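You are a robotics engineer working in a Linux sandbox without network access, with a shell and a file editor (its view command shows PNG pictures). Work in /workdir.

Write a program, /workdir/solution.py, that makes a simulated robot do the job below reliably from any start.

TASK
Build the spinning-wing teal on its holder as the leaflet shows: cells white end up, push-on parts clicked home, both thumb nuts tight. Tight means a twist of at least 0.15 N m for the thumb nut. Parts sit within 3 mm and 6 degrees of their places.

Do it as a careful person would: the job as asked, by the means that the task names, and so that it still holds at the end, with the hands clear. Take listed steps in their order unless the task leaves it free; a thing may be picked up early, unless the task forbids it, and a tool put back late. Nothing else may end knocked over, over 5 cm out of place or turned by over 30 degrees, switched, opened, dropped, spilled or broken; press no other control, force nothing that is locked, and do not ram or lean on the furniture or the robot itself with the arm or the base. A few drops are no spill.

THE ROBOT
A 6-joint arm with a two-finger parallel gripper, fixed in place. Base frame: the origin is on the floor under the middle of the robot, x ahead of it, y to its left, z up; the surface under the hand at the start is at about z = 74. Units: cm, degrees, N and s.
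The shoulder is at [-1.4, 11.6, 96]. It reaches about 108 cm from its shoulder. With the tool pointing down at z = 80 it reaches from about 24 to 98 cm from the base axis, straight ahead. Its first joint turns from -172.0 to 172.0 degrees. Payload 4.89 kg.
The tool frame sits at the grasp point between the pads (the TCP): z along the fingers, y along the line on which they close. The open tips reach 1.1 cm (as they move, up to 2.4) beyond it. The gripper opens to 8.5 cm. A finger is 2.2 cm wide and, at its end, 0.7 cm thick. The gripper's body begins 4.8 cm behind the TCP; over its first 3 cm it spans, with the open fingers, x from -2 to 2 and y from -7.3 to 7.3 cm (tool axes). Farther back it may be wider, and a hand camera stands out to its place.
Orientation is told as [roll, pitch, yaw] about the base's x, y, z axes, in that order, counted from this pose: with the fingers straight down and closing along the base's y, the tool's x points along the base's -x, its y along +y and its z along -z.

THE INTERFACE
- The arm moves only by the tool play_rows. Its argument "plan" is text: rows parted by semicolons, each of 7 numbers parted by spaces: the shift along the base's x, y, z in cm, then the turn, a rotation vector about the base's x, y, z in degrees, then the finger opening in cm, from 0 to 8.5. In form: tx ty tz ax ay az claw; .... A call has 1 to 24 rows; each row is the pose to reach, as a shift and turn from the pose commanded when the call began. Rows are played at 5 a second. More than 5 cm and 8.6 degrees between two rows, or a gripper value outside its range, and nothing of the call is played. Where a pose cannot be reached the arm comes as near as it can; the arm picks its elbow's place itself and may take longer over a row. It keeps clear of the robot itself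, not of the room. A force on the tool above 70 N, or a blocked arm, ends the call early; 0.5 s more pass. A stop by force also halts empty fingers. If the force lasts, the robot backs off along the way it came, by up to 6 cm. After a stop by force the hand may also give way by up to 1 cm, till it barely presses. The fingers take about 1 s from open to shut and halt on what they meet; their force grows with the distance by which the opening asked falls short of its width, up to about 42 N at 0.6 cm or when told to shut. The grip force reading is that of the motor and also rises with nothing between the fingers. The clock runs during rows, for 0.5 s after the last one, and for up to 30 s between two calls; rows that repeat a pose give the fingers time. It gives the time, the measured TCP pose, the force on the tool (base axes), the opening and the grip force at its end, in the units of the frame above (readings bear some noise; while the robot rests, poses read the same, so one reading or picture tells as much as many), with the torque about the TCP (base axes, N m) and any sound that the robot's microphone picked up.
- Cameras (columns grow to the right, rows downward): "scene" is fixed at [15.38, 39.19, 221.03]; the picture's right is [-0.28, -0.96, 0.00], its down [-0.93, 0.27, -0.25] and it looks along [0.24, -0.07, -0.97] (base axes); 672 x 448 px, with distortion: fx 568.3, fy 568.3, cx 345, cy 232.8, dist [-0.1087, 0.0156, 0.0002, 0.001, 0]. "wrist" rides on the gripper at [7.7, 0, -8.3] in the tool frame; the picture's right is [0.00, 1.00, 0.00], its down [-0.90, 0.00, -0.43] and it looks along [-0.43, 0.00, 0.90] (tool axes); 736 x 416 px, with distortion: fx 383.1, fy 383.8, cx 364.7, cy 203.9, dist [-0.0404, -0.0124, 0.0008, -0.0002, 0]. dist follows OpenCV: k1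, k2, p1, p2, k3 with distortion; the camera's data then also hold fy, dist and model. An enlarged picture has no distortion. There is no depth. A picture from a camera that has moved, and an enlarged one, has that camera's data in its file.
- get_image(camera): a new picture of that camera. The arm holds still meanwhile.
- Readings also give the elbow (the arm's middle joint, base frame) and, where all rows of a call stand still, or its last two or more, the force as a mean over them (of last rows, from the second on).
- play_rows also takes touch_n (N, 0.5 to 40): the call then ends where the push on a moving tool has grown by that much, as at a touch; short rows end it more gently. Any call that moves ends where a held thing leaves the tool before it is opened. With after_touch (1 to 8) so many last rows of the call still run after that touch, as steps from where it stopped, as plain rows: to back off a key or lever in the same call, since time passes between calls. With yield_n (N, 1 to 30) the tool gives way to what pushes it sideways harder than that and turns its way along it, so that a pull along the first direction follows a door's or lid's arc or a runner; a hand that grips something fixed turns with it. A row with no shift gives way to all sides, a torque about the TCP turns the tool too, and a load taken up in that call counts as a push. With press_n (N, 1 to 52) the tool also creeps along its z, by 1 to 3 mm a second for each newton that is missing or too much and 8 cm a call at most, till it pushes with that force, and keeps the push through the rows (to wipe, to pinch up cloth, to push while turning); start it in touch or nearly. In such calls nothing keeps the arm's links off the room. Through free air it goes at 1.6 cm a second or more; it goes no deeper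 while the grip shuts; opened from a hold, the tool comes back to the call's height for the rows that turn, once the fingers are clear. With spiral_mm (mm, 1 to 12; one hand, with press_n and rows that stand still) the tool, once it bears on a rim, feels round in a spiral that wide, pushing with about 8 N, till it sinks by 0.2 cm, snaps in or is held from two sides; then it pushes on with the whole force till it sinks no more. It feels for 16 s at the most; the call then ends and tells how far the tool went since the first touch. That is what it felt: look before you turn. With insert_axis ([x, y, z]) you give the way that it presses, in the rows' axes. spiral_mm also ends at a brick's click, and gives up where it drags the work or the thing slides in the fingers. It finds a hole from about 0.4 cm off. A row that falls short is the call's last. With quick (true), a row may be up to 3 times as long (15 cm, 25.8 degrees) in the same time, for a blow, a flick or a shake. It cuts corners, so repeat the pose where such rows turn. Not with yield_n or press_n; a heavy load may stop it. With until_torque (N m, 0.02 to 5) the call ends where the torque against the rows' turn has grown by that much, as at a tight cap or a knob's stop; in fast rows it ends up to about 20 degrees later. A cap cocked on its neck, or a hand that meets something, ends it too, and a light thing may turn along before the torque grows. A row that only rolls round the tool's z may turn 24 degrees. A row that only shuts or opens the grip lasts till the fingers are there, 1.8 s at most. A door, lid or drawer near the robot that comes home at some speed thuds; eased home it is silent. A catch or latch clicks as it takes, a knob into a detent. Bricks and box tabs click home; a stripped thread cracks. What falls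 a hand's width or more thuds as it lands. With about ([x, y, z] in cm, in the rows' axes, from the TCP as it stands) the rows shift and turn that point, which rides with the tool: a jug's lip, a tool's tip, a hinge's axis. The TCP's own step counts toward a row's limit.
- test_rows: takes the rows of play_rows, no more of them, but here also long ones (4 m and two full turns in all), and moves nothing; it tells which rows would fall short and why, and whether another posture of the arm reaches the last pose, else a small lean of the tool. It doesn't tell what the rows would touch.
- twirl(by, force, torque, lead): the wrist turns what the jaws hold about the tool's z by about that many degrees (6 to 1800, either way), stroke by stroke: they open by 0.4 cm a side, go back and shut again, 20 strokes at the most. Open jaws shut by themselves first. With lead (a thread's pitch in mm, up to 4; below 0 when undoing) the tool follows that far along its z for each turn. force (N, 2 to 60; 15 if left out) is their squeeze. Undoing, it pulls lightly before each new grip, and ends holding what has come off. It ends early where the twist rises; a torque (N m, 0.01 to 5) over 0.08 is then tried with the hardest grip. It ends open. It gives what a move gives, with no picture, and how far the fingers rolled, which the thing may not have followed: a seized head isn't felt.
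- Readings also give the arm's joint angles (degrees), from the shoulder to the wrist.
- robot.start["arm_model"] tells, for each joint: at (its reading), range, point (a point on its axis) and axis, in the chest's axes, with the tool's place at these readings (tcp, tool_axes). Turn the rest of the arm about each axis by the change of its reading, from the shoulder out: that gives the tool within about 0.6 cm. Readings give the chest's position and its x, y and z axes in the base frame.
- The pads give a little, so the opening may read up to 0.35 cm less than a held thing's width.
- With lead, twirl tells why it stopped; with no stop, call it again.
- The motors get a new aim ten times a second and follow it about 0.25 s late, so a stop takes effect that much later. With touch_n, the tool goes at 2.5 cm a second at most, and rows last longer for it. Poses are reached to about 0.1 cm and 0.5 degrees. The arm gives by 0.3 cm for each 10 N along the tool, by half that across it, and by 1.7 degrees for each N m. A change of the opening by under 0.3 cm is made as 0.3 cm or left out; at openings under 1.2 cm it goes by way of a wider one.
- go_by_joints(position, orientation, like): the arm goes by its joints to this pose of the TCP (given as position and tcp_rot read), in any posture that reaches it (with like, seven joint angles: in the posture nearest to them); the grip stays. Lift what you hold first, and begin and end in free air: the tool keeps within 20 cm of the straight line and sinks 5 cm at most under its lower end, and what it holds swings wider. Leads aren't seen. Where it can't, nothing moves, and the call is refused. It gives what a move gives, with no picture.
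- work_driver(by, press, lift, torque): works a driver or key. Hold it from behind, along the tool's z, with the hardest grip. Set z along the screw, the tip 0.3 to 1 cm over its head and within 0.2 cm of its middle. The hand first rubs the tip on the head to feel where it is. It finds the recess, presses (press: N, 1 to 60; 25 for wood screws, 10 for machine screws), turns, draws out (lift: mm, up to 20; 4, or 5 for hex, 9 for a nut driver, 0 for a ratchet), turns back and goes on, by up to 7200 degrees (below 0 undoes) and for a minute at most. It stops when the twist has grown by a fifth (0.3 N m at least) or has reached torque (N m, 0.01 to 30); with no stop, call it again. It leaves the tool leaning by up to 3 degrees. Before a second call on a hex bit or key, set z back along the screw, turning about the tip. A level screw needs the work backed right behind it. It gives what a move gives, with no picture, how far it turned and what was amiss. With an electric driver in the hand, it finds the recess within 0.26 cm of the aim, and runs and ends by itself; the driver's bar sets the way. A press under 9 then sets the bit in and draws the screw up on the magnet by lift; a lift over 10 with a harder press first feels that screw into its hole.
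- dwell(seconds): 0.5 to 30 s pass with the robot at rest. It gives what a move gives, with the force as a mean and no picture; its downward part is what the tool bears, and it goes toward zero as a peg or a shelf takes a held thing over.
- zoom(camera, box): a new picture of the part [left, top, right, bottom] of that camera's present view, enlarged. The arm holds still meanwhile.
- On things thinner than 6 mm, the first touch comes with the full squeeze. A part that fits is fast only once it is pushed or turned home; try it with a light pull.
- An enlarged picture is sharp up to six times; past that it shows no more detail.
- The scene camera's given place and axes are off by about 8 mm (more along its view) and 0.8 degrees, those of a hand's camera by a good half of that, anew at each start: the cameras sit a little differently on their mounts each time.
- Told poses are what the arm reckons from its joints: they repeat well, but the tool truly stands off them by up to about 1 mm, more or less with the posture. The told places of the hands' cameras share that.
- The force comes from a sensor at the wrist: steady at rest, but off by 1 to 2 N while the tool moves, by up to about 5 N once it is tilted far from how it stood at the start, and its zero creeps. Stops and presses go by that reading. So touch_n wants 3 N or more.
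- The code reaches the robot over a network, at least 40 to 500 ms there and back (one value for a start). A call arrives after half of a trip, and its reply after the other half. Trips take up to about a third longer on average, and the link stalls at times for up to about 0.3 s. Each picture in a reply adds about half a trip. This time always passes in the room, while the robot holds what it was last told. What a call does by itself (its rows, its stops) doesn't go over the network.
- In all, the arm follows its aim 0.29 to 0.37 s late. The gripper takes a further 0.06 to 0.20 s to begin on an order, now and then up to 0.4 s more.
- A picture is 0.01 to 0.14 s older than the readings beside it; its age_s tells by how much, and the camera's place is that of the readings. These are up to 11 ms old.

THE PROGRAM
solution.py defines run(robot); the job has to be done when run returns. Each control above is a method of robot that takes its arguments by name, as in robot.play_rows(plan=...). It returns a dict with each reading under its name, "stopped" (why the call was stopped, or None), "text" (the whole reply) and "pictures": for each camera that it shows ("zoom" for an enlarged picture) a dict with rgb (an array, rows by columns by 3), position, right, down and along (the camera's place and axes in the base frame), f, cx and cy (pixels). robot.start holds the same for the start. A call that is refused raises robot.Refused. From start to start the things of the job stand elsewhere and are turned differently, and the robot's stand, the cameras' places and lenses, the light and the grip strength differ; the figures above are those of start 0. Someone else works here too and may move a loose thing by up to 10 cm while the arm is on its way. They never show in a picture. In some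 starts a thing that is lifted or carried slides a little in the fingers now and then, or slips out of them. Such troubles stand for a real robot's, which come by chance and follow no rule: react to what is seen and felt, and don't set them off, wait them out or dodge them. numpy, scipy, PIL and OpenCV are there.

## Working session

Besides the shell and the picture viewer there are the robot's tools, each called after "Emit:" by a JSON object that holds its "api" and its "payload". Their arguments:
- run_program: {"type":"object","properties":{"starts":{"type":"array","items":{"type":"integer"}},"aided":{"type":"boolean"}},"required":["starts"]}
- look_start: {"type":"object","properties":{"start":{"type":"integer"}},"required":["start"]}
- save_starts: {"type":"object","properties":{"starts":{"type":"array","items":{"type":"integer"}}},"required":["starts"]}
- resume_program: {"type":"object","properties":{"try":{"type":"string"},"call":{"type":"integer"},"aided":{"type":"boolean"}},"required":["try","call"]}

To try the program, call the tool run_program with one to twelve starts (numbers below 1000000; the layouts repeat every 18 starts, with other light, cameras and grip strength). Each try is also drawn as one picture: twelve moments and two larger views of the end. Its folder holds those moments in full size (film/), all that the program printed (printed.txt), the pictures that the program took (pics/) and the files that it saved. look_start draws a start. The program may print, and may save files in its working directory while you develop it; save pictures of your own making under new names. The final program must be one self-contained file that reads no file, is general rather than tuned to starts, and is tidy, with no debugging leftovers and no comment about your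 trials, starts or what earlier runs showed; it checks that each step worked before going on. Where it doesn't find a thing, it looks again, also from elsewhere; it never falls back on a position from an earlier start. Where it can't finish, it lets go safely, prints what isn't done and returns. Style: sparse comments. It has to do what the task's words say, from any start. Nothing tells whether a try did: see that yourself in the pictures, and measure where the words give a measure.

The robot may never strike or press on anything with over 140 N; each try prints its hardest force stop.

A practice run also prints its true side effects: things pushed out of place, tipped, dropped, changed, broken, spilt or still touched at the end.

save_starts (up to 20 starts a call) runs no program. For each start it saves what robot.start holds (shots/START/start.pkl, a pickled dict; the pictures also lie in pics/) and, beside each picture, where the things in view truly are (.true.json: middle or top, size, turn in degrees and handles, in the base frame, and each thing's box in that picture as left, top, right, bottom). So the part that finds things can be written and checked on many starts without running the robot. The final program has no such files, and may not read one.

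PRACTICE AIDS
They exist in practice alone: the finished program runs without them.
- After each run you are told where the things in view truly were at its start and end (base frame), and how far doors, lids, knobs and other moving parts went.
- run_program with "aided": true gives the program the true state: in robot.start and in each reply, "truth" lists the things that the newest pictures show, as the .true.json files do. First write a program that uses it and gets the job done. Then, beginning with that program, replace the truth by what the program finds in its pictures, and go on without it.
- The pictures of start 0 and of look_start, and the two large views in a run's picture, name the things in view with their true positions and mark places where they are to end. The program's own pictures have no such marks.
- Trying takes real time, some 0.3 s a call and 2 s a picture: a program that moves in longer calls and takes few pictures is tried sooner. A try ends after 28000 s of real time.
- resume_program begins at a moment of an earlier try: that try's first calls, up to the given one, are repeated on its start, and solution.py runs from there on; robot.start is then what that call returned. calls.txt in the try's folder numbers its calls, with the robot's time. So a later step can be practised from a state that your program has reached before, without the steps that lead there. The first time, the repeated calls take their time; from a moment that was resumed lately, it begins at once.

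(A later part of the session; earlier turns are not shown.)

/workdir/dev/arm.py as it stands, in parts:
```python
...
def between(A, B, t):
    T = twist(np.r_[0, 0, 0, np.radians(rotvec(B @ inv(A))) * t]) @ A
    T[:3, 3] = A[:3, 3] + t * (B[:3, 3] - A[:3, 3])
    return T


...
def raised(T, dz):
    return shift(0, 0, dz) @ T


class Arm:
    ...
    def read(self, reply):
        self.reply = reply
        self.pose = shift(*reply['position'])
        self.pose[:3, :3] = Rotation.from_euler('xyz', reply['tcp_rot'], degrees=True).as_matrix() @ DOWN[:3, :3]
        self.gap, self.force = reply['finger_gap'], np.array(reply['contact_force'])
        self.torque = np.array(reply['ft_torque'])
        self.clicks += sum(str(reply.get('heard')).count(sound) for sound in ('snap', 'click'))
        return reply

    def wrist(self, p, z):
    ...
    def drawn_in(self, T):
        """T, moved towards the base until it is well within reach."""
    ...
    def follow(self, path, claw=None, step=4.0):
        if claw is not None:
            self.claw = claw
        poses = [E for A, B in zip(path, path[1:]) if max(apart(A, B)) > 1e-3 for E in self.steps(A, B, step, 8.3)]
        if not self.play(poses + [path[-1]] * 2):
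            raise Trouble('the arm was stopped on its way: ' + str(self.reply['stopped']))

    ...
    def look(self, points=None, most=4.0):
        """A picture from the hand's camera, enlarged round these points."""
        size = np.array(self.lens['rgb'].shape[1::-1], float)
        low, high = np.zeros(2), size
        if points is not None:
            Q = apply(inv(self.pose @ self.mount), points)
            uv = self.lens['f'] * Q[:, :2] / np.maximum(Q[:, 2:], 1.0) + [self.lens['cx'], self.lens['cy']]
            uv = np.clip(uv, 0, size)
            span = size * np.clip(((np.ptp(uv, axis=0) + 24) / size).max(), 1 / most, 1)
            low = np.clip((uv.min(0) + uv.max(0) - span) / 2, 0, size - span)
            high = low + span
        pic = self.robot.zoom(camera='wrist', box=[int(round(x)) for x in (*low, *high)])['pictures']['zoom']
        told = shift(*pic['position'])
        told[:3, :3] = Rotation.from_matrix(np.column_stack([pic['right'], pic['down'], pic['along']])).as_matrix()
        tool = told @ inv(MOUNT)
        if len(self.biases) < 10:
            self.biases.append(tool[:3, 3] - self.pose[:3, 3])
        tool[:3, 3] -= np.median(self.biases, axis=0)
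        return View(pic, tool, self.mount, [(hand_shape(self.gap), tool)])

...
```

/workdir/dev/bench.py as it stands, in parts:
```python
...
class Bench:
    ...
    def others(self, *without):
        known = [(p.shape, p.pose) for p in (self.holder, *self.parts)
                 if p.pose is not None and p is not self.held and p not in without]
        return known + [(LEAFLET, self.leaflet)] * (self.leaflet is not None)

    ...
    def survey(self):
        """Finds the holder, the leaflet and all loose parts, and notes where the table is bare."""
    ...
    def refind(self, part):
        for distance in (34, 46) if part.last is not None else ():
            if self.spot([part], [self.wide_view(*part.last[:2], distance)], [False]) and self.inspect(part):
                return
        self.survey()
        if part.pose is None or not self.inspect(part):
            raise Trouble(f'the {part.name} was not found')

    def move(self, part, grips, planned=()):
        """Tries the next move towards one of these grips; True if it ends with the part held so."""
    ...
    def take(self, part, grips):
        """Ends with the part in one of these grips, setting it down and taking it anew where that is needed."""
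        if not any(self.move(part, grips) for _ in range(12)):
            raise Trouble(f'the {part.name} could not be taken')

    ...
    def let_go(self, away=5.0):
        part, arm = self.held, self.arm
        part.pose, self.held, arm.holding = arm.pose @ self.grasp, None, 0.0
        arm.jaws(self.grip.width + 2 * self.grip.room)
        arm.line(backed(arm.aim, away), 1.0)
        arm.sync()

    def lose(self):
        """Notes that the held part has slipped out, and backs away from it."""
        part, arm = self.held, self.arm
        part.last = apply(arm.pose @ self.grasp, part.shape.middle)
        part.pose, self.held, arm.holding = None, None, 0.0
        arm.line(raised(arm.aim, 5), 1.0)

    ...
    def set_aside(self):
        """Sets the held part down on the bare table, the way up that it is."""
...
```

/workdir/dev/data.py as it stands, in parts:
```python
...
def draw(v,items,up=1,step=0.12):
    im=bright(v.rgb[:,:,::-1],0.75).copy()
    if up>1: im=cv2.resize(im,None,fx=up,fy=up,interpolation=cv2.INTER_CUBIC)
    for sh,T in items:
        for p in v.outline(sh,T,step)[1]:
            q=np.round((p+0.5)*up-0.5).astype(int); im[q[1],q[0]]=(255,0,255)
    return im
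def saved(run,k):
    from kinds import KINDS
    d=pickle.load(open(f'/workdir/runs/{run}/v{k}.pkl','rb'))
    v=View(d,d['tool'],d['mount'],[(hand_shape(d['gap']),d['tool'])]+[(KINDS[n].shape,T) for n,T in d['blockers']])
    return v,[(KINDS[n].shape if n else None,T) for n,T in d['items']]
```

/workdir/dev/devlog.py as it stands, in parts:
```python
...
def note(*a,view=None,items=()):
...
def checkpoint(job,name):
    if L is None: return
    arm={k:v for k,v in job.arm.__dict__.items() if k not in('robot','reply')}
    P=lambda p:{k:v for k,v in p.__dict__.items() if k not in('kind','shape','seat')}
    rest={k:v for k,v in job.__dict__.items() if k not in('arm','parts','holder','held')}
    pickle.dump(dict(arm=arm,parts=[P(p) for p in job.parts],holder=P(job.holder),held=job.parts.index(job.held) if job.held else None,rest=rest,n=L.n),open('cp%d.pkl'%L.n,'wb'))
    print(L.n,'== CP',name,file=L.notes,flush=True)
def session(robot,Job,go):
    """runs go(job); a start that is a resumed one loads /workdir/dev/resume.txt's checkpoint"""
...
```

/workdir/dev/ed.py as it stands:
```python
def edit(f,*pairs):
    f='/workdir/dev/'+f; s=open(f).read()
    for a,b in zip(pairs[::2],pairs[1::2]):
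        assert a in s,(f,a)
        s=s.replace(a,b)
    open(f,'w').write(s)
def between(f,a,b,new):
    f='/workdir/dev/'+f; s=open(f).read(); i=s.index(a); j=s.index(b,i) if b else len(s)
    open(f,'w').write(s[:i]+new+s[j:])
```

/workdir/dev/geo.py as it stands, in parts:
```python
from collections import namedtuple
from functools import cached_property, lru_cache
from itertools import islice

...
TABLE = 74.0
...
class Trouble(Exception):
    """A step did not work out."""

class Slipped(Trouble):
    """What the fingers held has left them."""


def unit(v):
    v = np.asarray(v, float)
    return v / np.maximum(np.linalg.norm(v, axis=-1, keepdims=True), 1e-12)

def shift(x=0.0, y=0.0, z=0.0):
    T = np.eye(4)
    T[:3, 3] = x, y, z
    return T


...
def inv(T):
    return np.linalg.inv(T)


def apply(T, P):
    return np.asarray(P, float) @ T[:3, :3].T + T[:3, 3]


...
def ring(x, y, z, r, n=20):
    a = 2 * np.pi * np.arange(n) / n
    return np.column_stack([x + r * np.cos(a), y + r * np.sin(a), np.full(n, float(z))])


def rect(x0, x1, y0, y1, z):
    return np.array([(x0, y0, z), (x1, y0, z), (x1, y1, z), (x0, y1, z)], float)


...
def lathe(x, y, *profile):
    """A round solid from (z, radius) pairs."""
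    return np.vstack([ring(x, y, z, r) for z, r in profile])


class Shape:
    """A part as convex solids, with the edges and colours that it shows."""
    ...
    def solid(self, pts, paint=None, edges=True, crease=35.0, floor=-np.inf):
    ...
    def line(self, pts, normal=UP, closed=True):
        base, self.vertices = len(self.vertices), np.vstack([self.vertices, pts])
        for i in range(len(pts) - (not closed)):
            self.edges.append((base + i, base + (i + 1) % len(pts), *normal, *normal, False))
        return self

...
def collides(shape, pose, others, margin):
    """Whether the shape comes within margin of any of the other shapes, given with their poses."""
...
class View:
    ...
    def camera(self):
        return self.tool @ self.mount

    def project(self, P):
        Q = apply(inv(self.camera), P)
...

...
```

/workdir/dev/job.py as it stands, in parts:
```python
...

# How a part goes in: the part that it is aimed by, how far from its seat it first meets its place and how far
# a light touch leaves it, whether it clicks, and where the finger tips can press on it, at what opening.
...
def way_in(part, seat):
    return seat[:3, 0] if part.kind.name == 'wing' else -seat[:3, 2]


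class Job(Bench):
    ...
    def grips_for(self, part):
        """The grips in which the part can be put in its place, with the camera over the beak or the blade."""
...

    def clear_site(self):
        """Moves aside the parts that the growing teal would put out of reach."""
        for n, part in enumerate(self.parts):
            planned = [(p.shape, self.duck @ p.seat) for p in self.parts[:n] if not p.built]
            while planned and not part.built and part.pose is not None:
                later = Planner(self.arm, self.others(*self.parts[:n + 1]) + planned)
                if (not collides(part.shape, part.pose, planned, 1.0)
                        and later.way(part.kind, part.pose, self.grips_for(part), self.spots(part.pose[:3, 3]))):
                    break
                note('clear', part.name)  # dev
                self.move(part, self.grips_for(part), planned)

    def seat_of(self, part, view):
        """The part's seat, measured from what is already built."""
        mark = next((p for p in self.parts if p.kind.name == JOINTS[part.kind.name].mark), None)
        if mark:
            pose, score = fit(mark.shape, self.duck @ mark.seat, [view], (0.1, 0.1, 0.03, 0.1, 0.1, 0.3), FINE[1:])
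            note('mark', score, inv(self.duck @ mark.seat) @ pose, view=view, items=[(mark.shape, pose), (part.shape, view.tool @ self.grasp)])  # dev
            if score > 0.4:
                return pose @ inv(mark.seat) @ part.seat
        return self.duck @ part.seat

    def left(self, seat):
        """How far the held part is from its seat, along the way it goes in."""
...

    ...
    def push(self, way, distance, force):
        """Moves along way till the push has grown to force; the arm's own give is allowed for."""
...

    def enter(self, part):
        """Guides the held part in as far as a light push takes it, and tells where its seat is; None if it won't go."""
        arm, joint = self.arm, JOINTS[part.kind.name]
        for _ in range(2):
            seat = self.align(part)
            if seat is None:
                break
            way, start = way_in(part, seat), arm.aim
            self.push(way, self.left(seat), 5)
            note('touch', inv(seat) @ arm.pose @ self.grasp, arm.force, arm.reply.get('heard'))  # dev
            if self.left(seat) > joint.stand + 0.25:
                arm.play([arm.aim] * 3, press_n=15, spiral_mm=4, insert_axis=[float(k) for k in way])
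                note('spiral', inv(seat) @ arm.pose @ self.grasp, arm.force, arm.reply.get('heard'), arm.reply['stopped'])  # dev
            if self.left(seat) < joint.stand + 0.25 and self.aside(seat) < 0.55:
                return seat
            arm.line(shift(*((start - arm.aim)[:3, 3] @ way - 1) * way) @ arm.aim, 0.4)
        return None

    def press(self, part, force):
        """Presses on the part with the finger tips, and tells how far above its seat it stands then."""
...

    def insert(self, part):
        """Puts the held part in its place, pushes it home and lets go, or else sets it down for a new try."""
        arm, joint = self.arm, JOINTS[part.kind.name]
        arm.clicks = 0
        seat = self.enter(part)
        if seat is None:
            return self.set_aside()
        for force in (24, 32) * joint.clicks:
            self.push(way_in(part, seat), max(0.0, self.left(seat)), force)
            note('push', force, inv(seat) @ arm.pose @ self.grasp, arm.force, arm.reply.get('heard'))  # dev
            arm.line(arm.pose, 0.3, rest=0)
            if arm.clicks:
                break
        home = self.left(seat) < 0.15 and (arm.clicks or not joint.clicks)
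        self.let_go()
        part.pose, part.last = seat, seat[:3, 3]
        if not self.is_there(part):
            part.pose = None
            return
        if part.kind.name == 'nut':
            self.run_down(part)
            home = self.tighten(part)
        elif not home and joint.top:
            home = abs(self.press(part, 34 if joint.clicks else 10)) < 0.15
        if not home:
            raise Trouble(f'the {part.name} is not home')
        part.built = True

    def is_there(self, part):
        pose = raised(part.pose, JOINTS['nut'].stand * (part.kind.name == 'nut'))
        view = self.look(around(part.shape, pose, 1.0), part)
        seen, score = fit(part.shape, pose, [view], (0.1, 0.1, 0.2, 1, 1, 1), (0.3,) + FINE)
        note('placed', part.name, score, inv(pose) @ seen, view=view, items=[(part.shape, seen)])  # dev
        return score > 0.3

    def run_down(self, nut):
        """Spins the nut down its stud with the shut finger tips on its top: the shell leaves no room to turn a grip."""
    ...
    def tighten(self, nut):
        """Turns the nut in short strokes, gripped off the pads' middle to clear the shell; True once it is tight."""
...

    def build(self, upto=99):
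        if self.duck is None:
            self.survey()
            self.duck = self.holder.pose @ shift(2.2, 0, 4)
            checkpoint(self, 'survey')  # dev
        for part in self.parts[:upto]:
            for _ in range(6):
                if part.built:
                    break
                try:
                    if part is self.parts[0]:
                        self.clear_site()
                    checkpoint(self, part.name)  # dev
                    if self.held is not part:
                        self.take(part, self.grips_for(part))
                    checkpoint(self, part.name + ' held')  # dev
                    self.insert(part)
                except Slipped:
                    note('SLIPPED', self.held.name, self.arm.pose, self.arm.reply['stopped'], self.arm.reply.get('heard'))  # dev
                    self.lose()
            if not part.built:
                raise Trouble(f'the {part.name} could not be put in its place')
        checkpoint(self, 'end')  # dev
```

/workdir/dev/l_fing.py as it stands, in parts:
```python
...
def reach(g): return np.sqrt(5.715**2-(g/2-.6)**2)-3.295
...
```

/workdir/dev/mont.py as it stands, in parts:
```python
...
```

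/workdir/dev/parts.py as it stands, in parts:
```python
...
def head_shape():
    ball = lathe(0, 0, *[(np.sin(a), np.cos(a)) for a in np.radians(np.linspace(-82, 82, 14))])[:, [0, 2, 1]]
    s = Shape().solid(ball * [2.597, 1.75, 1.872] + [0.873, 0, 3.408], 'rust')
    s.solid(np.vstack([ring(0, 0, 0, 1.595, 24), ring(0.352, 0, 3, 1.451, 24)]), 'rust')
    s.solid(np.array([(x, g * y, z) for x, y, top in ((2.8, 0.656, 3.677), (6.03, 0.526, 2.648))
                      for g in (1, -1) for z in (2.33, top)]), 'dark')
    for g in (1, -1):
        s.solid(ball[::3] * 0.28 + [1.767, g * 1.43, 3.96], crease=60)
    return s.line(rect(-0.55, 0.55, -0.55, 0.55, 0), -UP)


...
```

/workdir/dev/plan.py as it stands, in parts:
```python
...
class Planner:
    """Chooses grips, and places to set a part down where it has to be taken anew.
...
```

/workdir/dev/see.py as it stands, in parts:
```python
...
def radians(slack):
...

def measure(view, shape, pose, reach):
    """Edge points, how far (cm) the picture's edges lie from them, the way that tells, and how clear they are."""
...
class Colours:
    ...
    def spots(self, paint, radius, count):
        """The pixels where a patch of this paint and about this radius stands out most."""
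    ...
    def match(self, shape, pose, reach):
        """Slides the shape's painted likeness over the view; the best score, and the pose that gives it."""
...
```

View /workdir/start0/pics/000_scene.png

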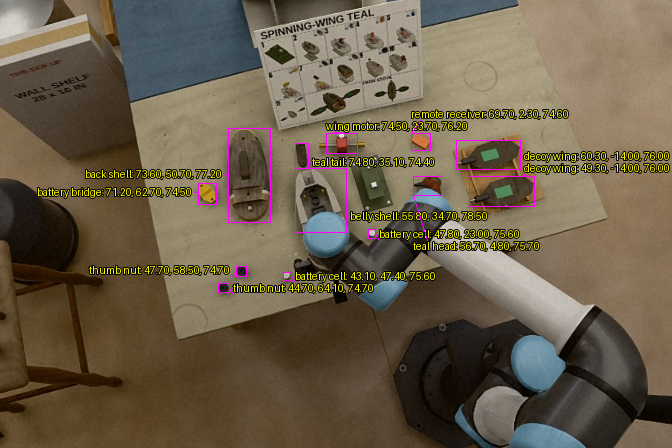

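```bash
cd /workdir; cat > /tmp/h.py <<'E'
import sys; sys.path.insert(0,'/workdir/dev')
from data import *; from kinds import *; from devlog import show
def head(p):
    ball = lathe(0, 0, *[(np.sin(a), np.cos(a)) for a in np.radians(np.linspace(-82, 82, 14))])[:, [0, 2, 1]]
    s = Shape().solid(ball * [p['a'], p['b'], p['c']] + [p['x'], 0, p['z']], 'rust')
    s.solid(np.vstack([ring(0, 0, 0, p['r0'], 24), ring(p['nx'], 0, 3, p['r1'], 24)]), 'rust')
    s.solid(np.array([(x, g * y, z) for x, y, top in ((2.8, p['y0'], p['t0']), (p['xm'], p['ym'], p['tm']), (p['x1'], p['y1'], p['t1']))
                      for g in (1, -1) for z in (p['zb'], top)]), 'dark')
    for g in (1, -1):
        s.solid(ball[::3] * p['er'] + [p['ex'], g * p['ey'], p['ez']], crease=60)
    return s.line(rect(-0.55, 0.55, -0.55, 0.55, 0), -UP)
p=dict(a=2.597,b=1.68,c=1.872,x=.873,z=3.408,r0=1.595,nx=.352,r1=1.451,y0=.66,t0=3.677,xm=5.6,ym=.64,tm=2.8,x1=6.03,y1=.45,t1=2.648,zb=2.33,er=.28,ex=1.767,ey=1.43,ez=3.96)
G=[[('025_start0',1)],[('025_start0',2)],[('025_start0',3),('025_start0',4),('025_start0',5)],[('025_start0',6)],[('025_start0',8)],[('024_start0',11)]]
groups=[]
for g in G:
    vs=[saved(*k) for k in g]
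    for v,_ in vs: v.blockers=[b for b in v.blockers if b[0] is not KINDS['head'].shape]
    groups.append([[v for v,_ in vs],vs[0][1][0][1]])
def score(p,refit=False):
    H=head(p); tot=0; out=[]
    for g in groups:
        if refit: g[1]=fit(H,g[1],g[0],(0.2,0.2,0.06,2,2,2),FINE[1:])[0]
        for v in g[0]:
            W,d,way,w,clear,width=measure(v,H,g[1],0.08)
            s=(w*clear*np.exp(-(d/0.04)**2)).sum()/(w.sum()+3); tot+=s; out.append(s)
    return tot,out
print(np.round(score(p,True)[1],2))
for it,st in enumerate((0.08,0.05,0.04,0.02,0.02)):
    best=score(p,True)[0]
    for k in p:
        for sg in (1,-1):
            while True:
                q=dict(p); q[k]+=sg*st
                try: s=score(q)[0]
                except Exception: break
                if s>best+1e-3: best,p=s,q
                else: break
    print(it,round(best,2),{k:round(v,2) for k,v in p.items()},flush=True)
H=head(p); ims=[]
for g in groups:
    print(round(fit(H,g[1],g[0],(0.2,0.2,0.06,2,2,2))[1],2),end=' ')
    for v in g[0]:
        im=draw(v,[(H,g[1])],1,0.08); c=v.project(apply(g[1],H.middle)).astype(int); x0=int(np.clip(c[0]-180,0,736-360)); y0=int(np.clip(c[1]-170,0,416-340)); ims.append(im[y0:y0+340,x0:x0+360])
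cv2.imwrite('/workdir/pics/m.png',np.vstack([np.hstack(ims[:4]),np.hstack(ims[4:8])]))
E
time python3 /tmp/h.py
```

```text
[0.79 0.83 0.54 0.55 0.54 0.61 0.64 0.78]
0 5.38 {'a': 2.6, 'b': 1.68, 'c': 1.87, 'x': 0.87, 'z': 3.41, 'r0': 1.59, 'nx': 0.35, 'r1': 1.45, 'y0': 0.66, 't0': 3.68, 'xm': 5.52, 'ym': 0.64, 'tm': 2.8, 'x1': 6.03, 'y1': 0.53, 't1': 2.65, 'zb': 2.33, 'er': 0.28, 'ex': 1.77, 'ey': 1.43, 'ez': 3.96}
1 5.63 {'a': 2.6, 'b': 1.73, 'c': 1.87, 'x': 0.87, 'z': 3.41, 'r0': 1.59, 'nx': 0.35, 'r1': 1.45, 'y0': 0.71, 't0': 3.68, 'xm': 5.52, 'ym': 0.64, 'tm': 2.8, 'x1': 6.03, 'y1': 0.53, 't1': 2.65, 'zb': 2.33, 'er': 0.28, 'ex': 1.77, 'ey': 1.43, 'ez': 3.96}
2 5.75 {'a': 2.6, 'b': 1.73, 'c': 1.87, 'x': 0.87, 'z': 3.41, 'r0': 1.59, 'nx': 0.35, 'r1': 1.45, 'y0': 0.71, 't0': 3.68, 'xm': 5.52, 'ym': 0.64, 'tm': 2.8, 'x1': 6.03, 'y1': 0.53, 't1': 2.65, 'zb': 2.33, 'er': 0.28, 'ex': 1.77, 'ey': 1.43, 'ez': 3.92}
3 5.81 {'a': 2.6, 'b': 1.73, 'c': 1.89, 'x': 0.87, 'z': 3.39, 'r0': 1.59, 'nx': 0.35, 'r1': 1.43, 'y0': 0.71, 't0': 3.68, 'xm': 5.52, 'ym': 0.64, 'tm': 2.8, 'x1': 6.03, 'y1': 0.55, 't1': 2.65, 'zb': 2.33, 'er': 0.28, 'ex': 1.77, 'ey': 1.43, 'ez': 3.9}
4 5.84 {'a': 2.6, 'b': 1.73, 'c': 1.89, 'x': 0.87, 'z': 3.39, 'r0': 1.59, 'nx': 0.35, 'r1': 1.43, 'y0': 0.71, 't0': 3.68, 'xm': 5.52, 'ym': 0.64, 'tm': 2.8, 'x1': 6.03, 'y1': 0.55, 't1': 2.65, 'zb': 2.33, 'er': 0.28, 'ex': 1.77, 'ey': 1.43, 'ez': 3.9}
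0.91 0.89 0.68 0.76 0.74 0.9 
real	0m17.296s
user	0m17.400s
sys	0m0.056s
```

View /workdir/pics/m.png

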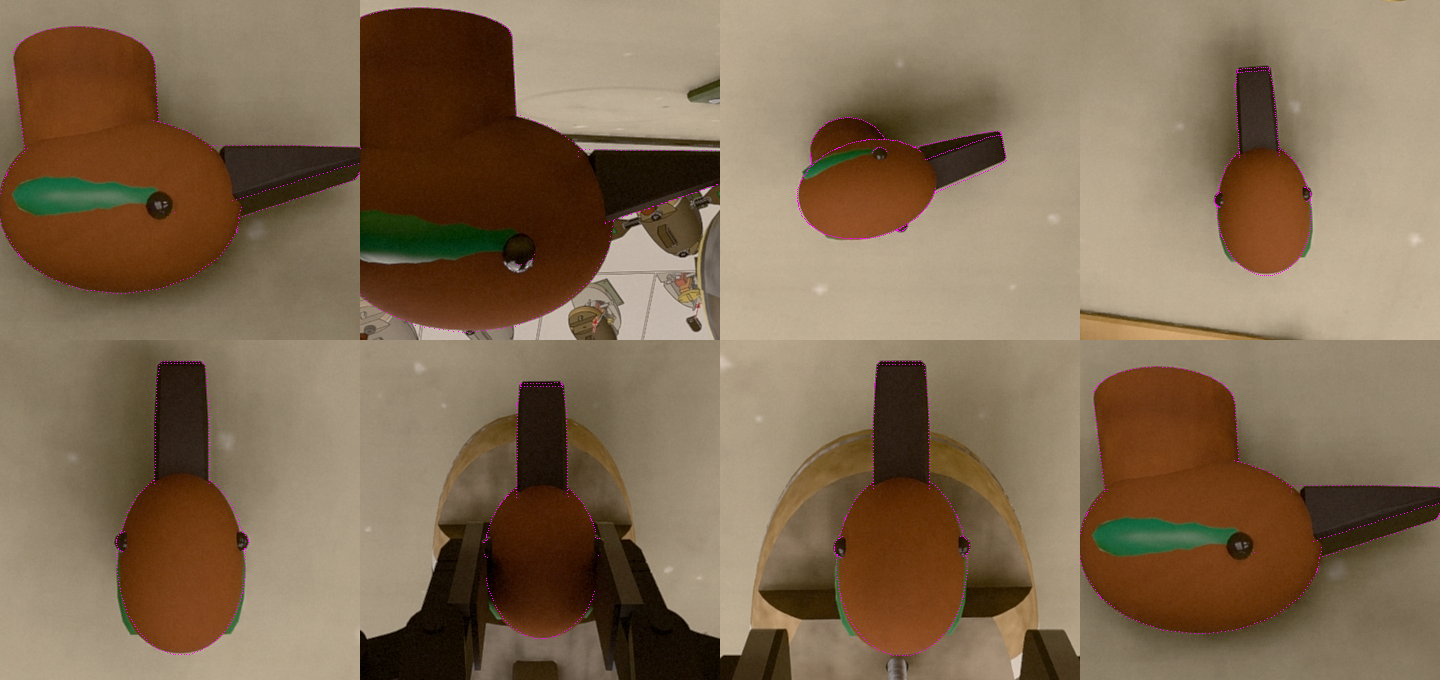

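```bash
cd /workdir; python3 - <<'E'
import sys; sys.path.insert(0,'dev')
from ed import *
edit('parts.py',"ball * [2.597, 1.75, 1.872] + [0.873, 0, 3.408]","ball * [2.6, 1.73, 1.89] + [0.87, 0, 3.39]",
"np.vstack([ring(0, 0, 0, 1.595, 24), ring(0.352, 0, 3, 1.451, 24)])","np.vstack([ring(0, 0, 0, 1.595, 24), ring(0.35, 0, 3, 1.43, 24)])",
"((2.8, 0.656, 3.677), (6.03, 0.526, 2.648))","((2.8, 0.71, 3.68), (5.52, 0.64, 2.8), (6.03, 0.55, 2.65))",
"[1.767, g * 1.43, 3.96]","[1.77, g * 1.43, 3.9]")
E
grep -h "heard" runs/01[45]_start0/log.txt runs/025_start0/log.txt runs/026_start0/log.txt| sed 's/tcp_rot.*heard/heard/' | cut -c1-230; ls -ld --time-style=full-iso runs/008_* | cut -c30-; for d in runs/008_*; do ls -l --time-style=full-iso $d/log.txt $d/calls.txt $d/pics/* 2>/dev/null | awk '{print $7}' | sort | sed -n '1p;$p' | tr '\n' ' '; echo; done
```

```text
32 play_rows plan=3 rows last 0 0 0 -0 0 0 2.7 press_n=15 spiral_mm=4 insert_axis=[-0.00031345258193134413, -0.0019350924818502542, -0.9999980785804365] -> stopped=stopped in row 3: it sank and bears again, or is held from two sid
# spiral -0.03 <0.21 0.01 -0.03|-0.2 0.1 0.1> [0.60 0.20 -1.40] (['the tool went since the first touch=[-0.18, -0.02, -0.9]', 'heard=snap', 'stopped in ro
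46 play_rows plan=16 rows last -8.81 -14.05 0 0.01 0.03 -45.7 2 -> time_s=98.9 position=[66.27, 9.54, 81.03] heard=pop
66 play_rows plan=11 rows last -0 -0 -1.2 0 0 0 2 touch_n=25 -> time_s=147.9 position=[57.83, 19.04, 85.07] heard=snap, snap
# push 25 -0.03 <0.01 -0.02 -0.03|-0.4 1.5 0.4> [-1.10 1.60 21.60] False (['heard=snap, snap'], [])
94 play_rows plan=3 rows last 0 0 0 -0 0 0 2 press_n=15 spiral_mm=4 insert_axis=[-0.00031345258193134413, -0.0019350924818502542, -0.9999980785804365] -> stopped=stopped in row 3: it sank and bears again, or is held from two sides
# spiral 0.08 <0.08 -0.01 0.08|-0.2 0.2 -0.0> [-3.40 0.40 1.90] (['the tool went since the first touch=[-0.12, -0.02, -1.1]', 'heard=snap', 'stopped in ro
155 play_rows plan=11 rows last -0 -0 -1.12 0 -0 -0 5.39 touch_n=25 -> time_s=360.1 position=[65.51, 19.02, 84.91] heard=snap
# push 25 0.03 <0.04 -0.00 0.03|0.1 0.4 0.2> [-6.30 -0.50 22.60] False (['heard=snap'], [])
222 play_rows plan=14 rows last -0 -0 -1.46 0 0 0 2.55 touch_n=24 -> stopped=stopped in row 14: the force on the tool changed by as much as was asked; the commanded pose now lies on the row's line, as far along as the tool got tim
238 play_rows plan=3 rows last 0 0 0 0 -0 -0 0.8 press_n=15 spiral_mm=4 insert_axis=[1.4673282997420457e-05, -0.9999984491988003, 0.0017610748674162097] -> stopped=stopped in row 3: it sank and bears again, or is held from two sid
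254 play_rows plan=11 rows last -0.04 2.3 0 -0.04 0.09 0.22 0.8 touch_n=5 -> stopped=stopped in row 11: the force on the tool changed by as much as was asked; the commanded pose now lies on the row's line, as far along as the tool
206 play_rows plan=3 rows last 0 0 0 0 0 -0 0.8 press_n=5 spiral_mm=4 insert_axis=[0.00025022303239008047, -0.9999983913923157, 0.0017761197073395362] -> stopped=stopped in row 3: it sank and bears again, or is held from two sides
217 play_rows plan=2 rows last -0.01 0.92 0.03 1.2 -0.1 0.1 0.8 -> time_s=512.8 position=[58.17, 26.39, 83.81] heard=pop
222 play_rows plan=3 rows last 0 0 0 -0 -0 0 2.6 -> time_s=520.6 position=[58.16, 26.43, 83.84] heard=snap
 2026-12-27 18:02:39.741128219 +0000 runs/008_start20
 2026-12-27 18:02:35.089128049 +0000 runs/008_start21
 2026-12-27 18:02:38.733128182 +0000 runs/008_start23
 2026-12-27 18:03:35.501130257 +0000 runs/008_start31
 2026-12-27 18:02:48.585128542 +0000 runs/008_start34
00:00:00.000000000 18:01:43.609126168 
00:00:00.000000000 18:01:38.909125996 
00:00:00.000000000 18:01:39.801126028 
00:00:00.000000000 18:03:21.637129751 
00:00:00.000000000 18:02:09.681127121 
```

```bash
cd /workdir; python3 - <<'E'
import sys; sys.path.insert(0,'dev')
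from ed import *
edit('geo.py','''class Slipped(Trouble):
    """What the fingers held has left them."""
''','''class Slipped(Trouble):
    """What the fingers held has left them."""


class Stopped(Trouble):
    """The arm has met something on its way."""
''')
edit('arm.py',"""        self.clicks += sum(str(reply.get('heard')).count(sound) for sound in ('snap', 'click'))
        return reply
""",'''        self.listen(reply)

    def listen(self, reply):
        """Keeps count of the catches that have snapped home, less those that have popped out again."""
        heard = str(reply.get('heard'))
        self.clicks += heard.count('snap') - heard.count('pop')
        return reply
''',
"pic = self.robot.zoom(camera='wrist', box=[int(round(x)) for x in (*low, *high)])['pictures']['zoom']",
"pic = self.listen(self.robot.zoom(camera='wrist', box=[int(round(x)) for x in (*low, *high)]))['pictures']['zoom']",
"raise Trouble('the arm was stopped on its way: '","raise Stopped('the arm was stopped on its way: '")
between('job.py','# How a part goes in','TIGHT =','''# How a part goes in: the part that it is aimed by, how far from its seat it first meets its place and how far a
# light touch leaves it, the pushes (N) to try if it clicks, and where the finger tips can press on it, at what opening.
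Joint = namedtuple('Joint', 'mark entry stand pushes top gap', defaults=[None, 0.0])
FIRM, GENTLE = (24, 32), (8, 11, 15)
JOINTS = {
    'belly': Joint(None, 0.96, 0.3, FIRM, (1.4, 0, 2.25), 2.9),
    'motor': Joint('belly', 0.85, 0.3, FIRM, (0, 0, 4.4)),
    'receiver': Joint('belly', 1.2, 0.3, FIRM, (0, 0, 4.6)),
    'cell': Joint('belly', 1.6, 0.0, (), (0, 0, 3.43)),
    'bridge': Joint('belly', 0.85, 0.2, FIRM, (0, 0, 1.11)),
    'tail': Joint('belly', 4.64, 0.65, (), (-2.2, 0, 0.9)),
    'back': Joint(None, 4.87, 0.0, (), (-0.3, 0, 6.2)),
    'nut': Joint('belly', 1.3, 0.56, (), (0, 0, 1.51)),
    'head': Joint('back', 1.34, 0.3, FIRM, (0.6, 0, 5.27)),
    'wing': Joint('motor', 1.5, 0.3, GENTLE),
}
''')
between('job.py','    def clear_site','    def seat_of','''    def clear_site(self):
        """Moves aside the parts that the growing teal would put out of reach."""
        for n, part in enumerate(self.parts[1:], 1):
            planned = [(p.shape, self.duck @ p.seat) for p in self.parts[:n]]
            for _ in range(8):
                if part.pose is None:
                    self.refind(part)
                later = Planner(self.arm, self.others(*self.parts[:n + 1]) + planned)
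                if (not collides(part.shape, part.pose, planned, 1.0)
                        and later.way(part.kind, part.pose, self.grips_for(part), self.spots(part.pose[:3, 3]))):
                    break
                note('clear', part.name)  # dev
                self.move(part, self.grips_for(part), planned)

''')
edit('job.py',"(0.1, 0.1, 0.03, 0.1, 0.1, 0.3), FINE[1:])","(0.15, 0.15, 0.04, 0.1, 0.1, 0.3), FINE[1:])",
"press_n=15, spiral_mm=4","press_n=min((15, *joint.pushes)), spiral_mm=4")
between('job.py','    def insert','    def is_there','''    def push_home(self, part, seat, clicks):
        """Pushes the held part ever harder till it has clicked; True if it is home."""
        arm, pushes = self.arm, JOINTS[part.kind.name].pushes
        for force in pushes:
            if arm.clicks > clicks and self.left(seat) < 0.2:
                break
            self.push(way_in(part, seat), max(0.0, self.left(seat)), force)
            note('push', force, inv(seat) @ arm.pose @ self.grasp, arm.force, arm.reply.get('heard'))  # dev
            arm.line(arm.pose, 0.3, rest=0)
        return self.left(seat) < 0.2 and (arm.clicks > clicks or not pushes)

    def insert(self, part):
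        """Puts the held part in its place, pushes it home and lets go, or else sets it down for a new try."""
        arm, joint, clicks = self.arm, JOINTS[part.kind.name], self.arm.clicks
        seat = self.enter(part)
        if seat is None:
            return self.set_aside()
        home = self.push_home(part, seat, clicks)
        self.let_go()
        part.pose, part.last = seat, seat[:3, 3]
        if not self.is_there(part):
            part.pose = None
            return
        if part.kind.name == 'nut':
            self.run_down(part)
            home = self.tighten(part)
        elif not home:
            home = abs(self.press(part, 34 if joint.pushes else 10)) < 0.15 if joint.top else arm.clicks > clicks
        if not home:
            raise Trouble(f'the {part.name} is not home')
        part.built = True

''')
between('job.py','    def build',None,'''    def recover(self):
        """Backs away from what the arm has met, frees the hand and looks at the table anew."""
        self.arm.line(raised(self.arm.aim, 5), 1.0)
        if self.held:
            self.set_aside()
        self.survey()

    def mount(self, part):
        stopped = False
        for _ in range(7):
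            try:
                if stopped:
                    stopped = self.recover()
                if part is self.parts[0]:
                    self.clear_site()
                checkpoint(self, part.name)  # dev
                if self.held is not part:  # dev
                    self.take(part, self.grips_for(part))  # dedent
                checkpoint(self, part.name + ' held')  # dev
                self.insert(part)
            except Slipped:
                note('SLIPPED', self.held.name, self.arm.pose, self.arm.reply['stopped'], self.arm.reply.get('heard'))  # dev
                self.lose()
            except Stopped:
                note('STOPPED', self.arm.pose, self.arm.reply['stopped'])  # dev
                stopped = True
            if part.built:
                return
        raise Trouble(f'the {part.name} could not be put in its place')

    def build(self):
        if self.duck is None:  # dev
            self.survey()  # dedent
            self.duck = self.holder.pose @ shift(2.2, 0, 4)  # dedent
            checkpoint(self, 'survey')  # dev
        for part in self.parts:
            if not part.built:  # dev
                self.mount(part)  # dedent
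        catches = sum(bool(JOINTS[p.kind.name].pushes) for p in self.parts)
        for part in self.parts:
            if self.arm.clicks < catches and part.kind.name in ('back', 'head'):
                self.press(part, 34)
        note('clicks', self.arm.clicks, catches)  # dev
        checkpoint(self, 'end')  # dev
        if self.arm.clicks < catches:
            raise Trouble('a push-on part was not heard to click home')

    def withdraw(self):
        """Lets go safely of what the hand still holds, and takes the hand clear."""
        arm = self.arm
        with suppress(Trouble, arm.robot.Refused):
            if self.held:
                self.set_aside()
        with suppress(Trouble, arm.robot.Refused):
            if self.held:
                arm.line(raised(arm.aim, TABLE - arm.aim[2, 3]), 0.4, touch_n=5)
                self.let_go()
        arm.holding = 0.0
        with suppress(arm.robot.Refused):
            arm.line(arm.drawn_in(raised(arm.aim, max(2.0, 104 - arm.aim[2, 3]))))

    def work(self):
        try:
            self.build()
        except (Trouble, self.arm.robot.Refused) as trouble:
            note('TROUBLE', trouble)  # dev
            print('Not done:', trouble)
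        self.withdraw()
        missing = [p.name for p in self.parts if not p.built]
        print('Not in place: ' + ', '.join(missing) if missing else 'All parts are in place.')


def run(robot):
    Job(robot).work()
''')
edit('geo.py',"from collections import namedtuple\n","from collections import namedtuple\nfrom contextlib import suppress\n")
edit('job.py',"stopped = self.recover()","stopped = False\n                    self.recover()")
E
cat > dev/build.py <<'E'
import re,sys
out=['"""Builds the spinning-wing teal on its holder.\n\nParts are found by colour and measured by fitting their edges in the pictures of the hand\'s camera. Poses are 4 x 4\nmatrices in cm. A part\'s seat is its pose in the frame of the belly shell, whose x points to the beak.\n"""']
for n,m in enumerate('geo parts see kinds arm plan bench job'.split()):
    L=[]
    for l in open(f'/workdir/dev/{m}.py').read().split('\n'):
        if l.endswith('# dev') or re.match(r'from (geo|parts|see|kinds|arm|plan|bench|job) import',l): continue
        if l.endswith('  # dedent'): l=l[4:-10]
        L.append(l)
    out.append('\n'.join(L).strip('\n'))
s=out[0]+'\n'+'\n\n\n'.join(out[1:])+'\n'
open(sys.argv[1] if len(sys.argv)>1 else '/workdir/solution.py','w').write(s)
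compile(s,'solution','exec'); print(len(s.split('\n')),'lines')
E
cat > dev/devsol.py <<'E'
import sys; sys.path.insert(0,'/workdir/dev')
from job import *
import devlog
def run(robot): devlog.session(robot,Job,lambda j:j.work())
E
python3 dev/build.py /tmp/sol.py; cd /tmp && python3 -c "import sol; print('ok')"; cp /workdir/dev/devsol.py /workdir/solution.py; cd /workdir; cat dev/t3.py
```

```text
1556 lines
ok
from data import *
from plan import *
import time
class R: pass
def world(i):
    out=[]
    for t in truth(i):
        n=t['name'].split(); name='motor' if 'motor' in n else next((k for k in KINDS if k in n),None)
        if name is None: continue
        k=KINDS[name]; yaw=t['yaw']; rest=k.rests[0]
        if name=='wing': yaw+=90
        if name=='receiver': yaw+=90
        out.append((k,resting(k.shape,turn('z',yaw)@rest,*t['centre'][:2])))
    return out
if __name__=='__main__':
  for i in map(int,sys.argv[1:]):
    r=R(); r.start=pickle.load(open(f'/workdir/shots/{i}/start.pkl','rb')); arm=Arm(r); W=world(i)
    wy=[p for k,p in W if k.name=='wing']; print(i,end=': ')
    order='belly motor receiver cell bridge tail back nut head wing'.split(); W.sort(key=lambda w:order.index(w[0].name))
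    for n,(k,p) in enumerate(W):
        t=time.time(); P=Planner(arm,[(a.shape,b) for a,b in W[n+1:]]); fg=[g for g in k.final_grips if g.tool[0,0]>0 or k.name=='wing']
        w=P.direct(k,p,fg)
        if w:
            if tilt(w[0]@w[1].tool)>1: print(k.name,'lean',round(tilt(w[0]@w[1].tool)),end=' | ')
            continue
        try:
            a,g,new=P.regrasp(k,p,fg,[apply(p,k.shape.middle)[:2],(50,35),(45,10),(60,45),(45,50)])
            print(k.name,apply(p,k.shape.middle)[:2].round(),'%d>%d w%.1f c%d %.0fs'%(tilt(a@g.tool),tilt(new@g.tool),g.width,g.cost,time.time()-t),end=' | ')
        except TypeError as e: print('FAIL',k.name,apply(p,k.shape.middle)[:2].round(),round(heading(p[:3,0])),end=' | ')
    print()
```

Emit:
{"api": "run_program", "payload": {"starts": [1,2,3,4]}}

```text
start 1: the program ran to its end; ended at 1010 s after 477 calls; force stops 0; side effects: none; picture: runs/028_start1/film.png
truly, at the start (base frame, cm): battery cell middle [61.2, 41.7, 75.6], turned -128.0 degrees; battery cell middle [73.1, 76.8, 75.6], turned -125.0 degrees; teal tail middle [77.9, 29.9, 74.4], turned -86.0 degrees; back shell middle [77.5, 55.0, 77.2], turned -179.0 degrees; belly shell middle [47.3, 30.1, 78.5], turned -76.0 degrees; wing motor middle [47.4, 7.3, 76.2], turned -129.0 degrees; battery bridge middle [72.9, 40.0, 74.5], turned -11.0 degrees; remote receiver middle [79.2, 19.0, 74.6], turned 171.0 degrees; thumb nut middle [58.0, 60.5, 74.7], turned -54.0 degrees; thumb nut middle [48.6, 57.6, 74.7], turned 16.0 degrees; teal head middle [62.1, 10.9, 75.7], turned 97.0 degrees; decoy wing middle [54.2, -9.2, 76.0], turned 1.0 degrees; decoy wing middle [65.3, -9.0, 76.0], turned 0.0 degrees
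truly, at the end (base frame, cm): teal tail middle [77.0, 24.0, 81.5], turned 180.0 degrees; back shell middle [64.8, 24.0, 85.2], turned 180.0 degrees; belly shell middle [64.6, 24.0, 82.5], turned -180.0 degrees; thumb nut middle [74.6, 24.1, 85.2], turned -121.0 degrees; thumb nut middle [58.0, 24.0, 86.4], turned -54.0 degrees; teal head middle [52.0, 24.0, 86.4], turned 180.0 degrees; decoy wing middle [63.1, 38.1, 82.0], turned -180.0 degrees; decoy wing middle [63.2, 10.0, 82.0], turned 0.0 degrees; leaflet middle [97.1, 22.7, 87.3], turned -89.0 degrees
All parts are in place.

start 2: the program ran to its end; ended at 1058 s after 508 calls; force stops 0; side effects: none; picture: runs/028_start2/film.png
truly, at the start (base frame, cm): battery cell middle [41.1, 25.7, 75.6], turned 40.0 degrees; battery cell middle [52.9, 81.3, 75.6], turned -151.0 degrees; teal tail middle [71.2, -0.3, 74.4], turned 175.0 degrees; back shell middle [62.7, 60.0, 77.2], turned 169.0 degrees; belly shell middle [59.3, 41.4, 78.5], turned -14.0 degrees; wing motor middle [66.2, 20.7, 76.2], turned -75.0 degrees; battery bridge middle [42.4, 62.4, 74.5], turned -55.0 degrees; remote receiver middle [66.3, 12.2, 74.6], turned -45.0 degrees; thumb nut middle [63.4, 71.8, 74.7], turned 171.0 degrees; thumb nut middle [66.7, 76.7, 74.7], turned 2.0 degrees; teal head middle [79.5, 21.4, 75.7], turned 91.0 degrees; decoy wing middle [49.1, -2.8, 76.0], turned 1.0 degrees; decoy wing middle [59.2, -2.4, 76.0], turned -3.0 degrees
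truly, at the end (base frame, cm): teal tail middle [72.0, 29.0, 81.5], turned 180.0 degrees; back shell middle [59.9, 29.0, 85.2], turned -180.0 degrees; belly shell middle [59.6, 29.0, 82.5], turned -180.0 degrees; thumb nut middle [53.0, 29.0, 86.4], turned 96.0 degrees; thumb nut middle [69.6, 29.0, 85.2], turned -64.0 degrees; teal head middle [47.1, 28.9, 86.4], turned 180.0 degrees; decoy wing middle [49.1, -2.8, 76.0], turned 1.0 degrees; decoy wing middle [58.1, 43.0, 82.0], turned -180.0 degrees; leaflet middle [93.6, 29.6, 87.3], turned -90.0 degrees
Not done: the right wing is not home
Not in place: right wing, left wing

start 3: the program ran to its end; ended at 628 s after 240 calls; force stops 0; side effects: none; picture: runs/028_start3/film.png
truly, at the start (base frame, cm): battery cell middle [52.7, 29.9, 75.6], turned 163.0 degrees; battery cell middle [54.4, 64.9, 75.6], turned 49.0 degrees; teal tail middle [77.9, 24.7, 74.4], turned -95.0 degrees; back shell middle [73.3, 73.9, 77.2], turned -175.0 degrees; belly shell middle [61.6, 50.4, 78.5], turned -164.0 degrees; wing motor middle [80.0, 1.9, 76.2], turned -68.0 degrees; battery bridge middle [49.5, 72.9, 74.5], turned -100.0 degrees; remote receiver middle [56.1, 18.7, 74.6], turned -120.0 degrees; thumb nut middle [82.4, 55.2, 74.7], turned 94.0 degrees; thumb nut middle [49.4, 66.1, 74.7], turned -6.0 degrees; teal head middle [80.5, 34.6, 75.7], turned 6.0 degrees; decoy wing middle [54.3, -4.0, 76.0], turned 0.0 degrees; decoy wing middle [63.8, -1.9, 76.0], turned -2.0 degrees
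truly, at the end (base frame, cm): battery cell middle [67.6, 29.0, 78.8], turned 92.0 degrees; battery cell middle [76.5, 30.1, 74.8], turned 84.0 degrees; teal tail middle [77.9, 24.7, 74.4], turned -95.0 degrees; back shell middle [73.3, 73.9, 77.2], turned -175.0 degrees; belly shell middle [58.3, 21.3, 78.7], turned 168.0 degrees; wing motor middle [56.1, 21.8, 77.9], turned 168.0 degrees; battery bridge middle [49.5, 72.9, 74.5], turned -100.0 degrees; remote receiver middle [60.2, 21.0, 77.9], turned 168.0 degrees; thumb nut middle [82.4, 55.2, 74.7], turned 94.0 degrees; thumb nut middle [49.4, 66.1, 74.7], turned -6.0 degrees; teal head middle [64.8, 10.6, 76.0], turned -105.0 degrees; decoy wing middle [54.3, -4.0, 76.0], turned 0.0 degrees; decoy wing middle [63.8, -1.9, 76.0], turned -2.0 degrees
Not done: the front cell was not found
Not in place: front cell, rear cell, battery bridge, tail, back shell, front thumb nut, rear thumb nut, head, right wing, left wing

start 4: the program ran to its end; ended at 1071 s after 486 calls; force stops 0; side effects: none; picture: runs/028_start4/film.png
truly, at the start (base frame, cm): battery cell middle [46.1, 18.6, 75.6], turned -173.0 degrees; battery cell middle [41.9, 59.4, 75.6], turned -57.0 degrees; teal tail middle [41.1, -17.1, 74.4], turned -58.0 degrees; back shell middle [60.9, 49.5, 77.2], turned -179.0 degrees; belly shell middle [55.1, 33.1, 78.5], turned -10.0 degrees; wing motor middle [52.8, 10.9, 76.2], turned -87.0 degrees; battery bridge middle [55.8, 65.4, 74.5], turned -126.0 degrees; remote receiver middle [76.1, 15.8, 74.6], turned -145.0 degrees; thumb nut middle [66.6, 60.9, 74.7], turned 123.0 degrees; thumb nut middle [73.2, 60.1, 74.7], turned 138.0 degrees; teal head middle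 [75.1, -9.1, 75.7], turned 172.0 degrees; decoy wing middle [49.8, -12.6, 76.0], turned -2.0 degrees; decoy wing middle [60.3, -14.0, 76.0], turned 0.0 degrees; leaflet middle [92.5, 10.7, 87.3], turned -91.0 degrees
truly, at the end (base frame, cm): teal tail middle [72.0, 19.0, 81.5], turned -180.0 degrees; back shell middle [59.9, 19.0, 85.2], turned 180.0 degrees; belly shell middle [59.6, 19.0, 82.5], turned -180.0 degrees; thumb nut middle [53.0, 19.0, 86.4], turned 75.0 degrees; thumb nut middle [69.6, 19.0, 85.2], turned 77.0 degrees; teal head middle [47.0, 19.0, 86.4], turned 180.0 degrees; decoy wing middle [58.2, 4.9, 82.0], turned 0.0 degrees; decoy wing middle [58.2, 33.1, 82.0], turned -180.0 degrees; leaflet middle [92.5, 10.7, 87.3], turned -91.0 degrees
All parts are in place.
```

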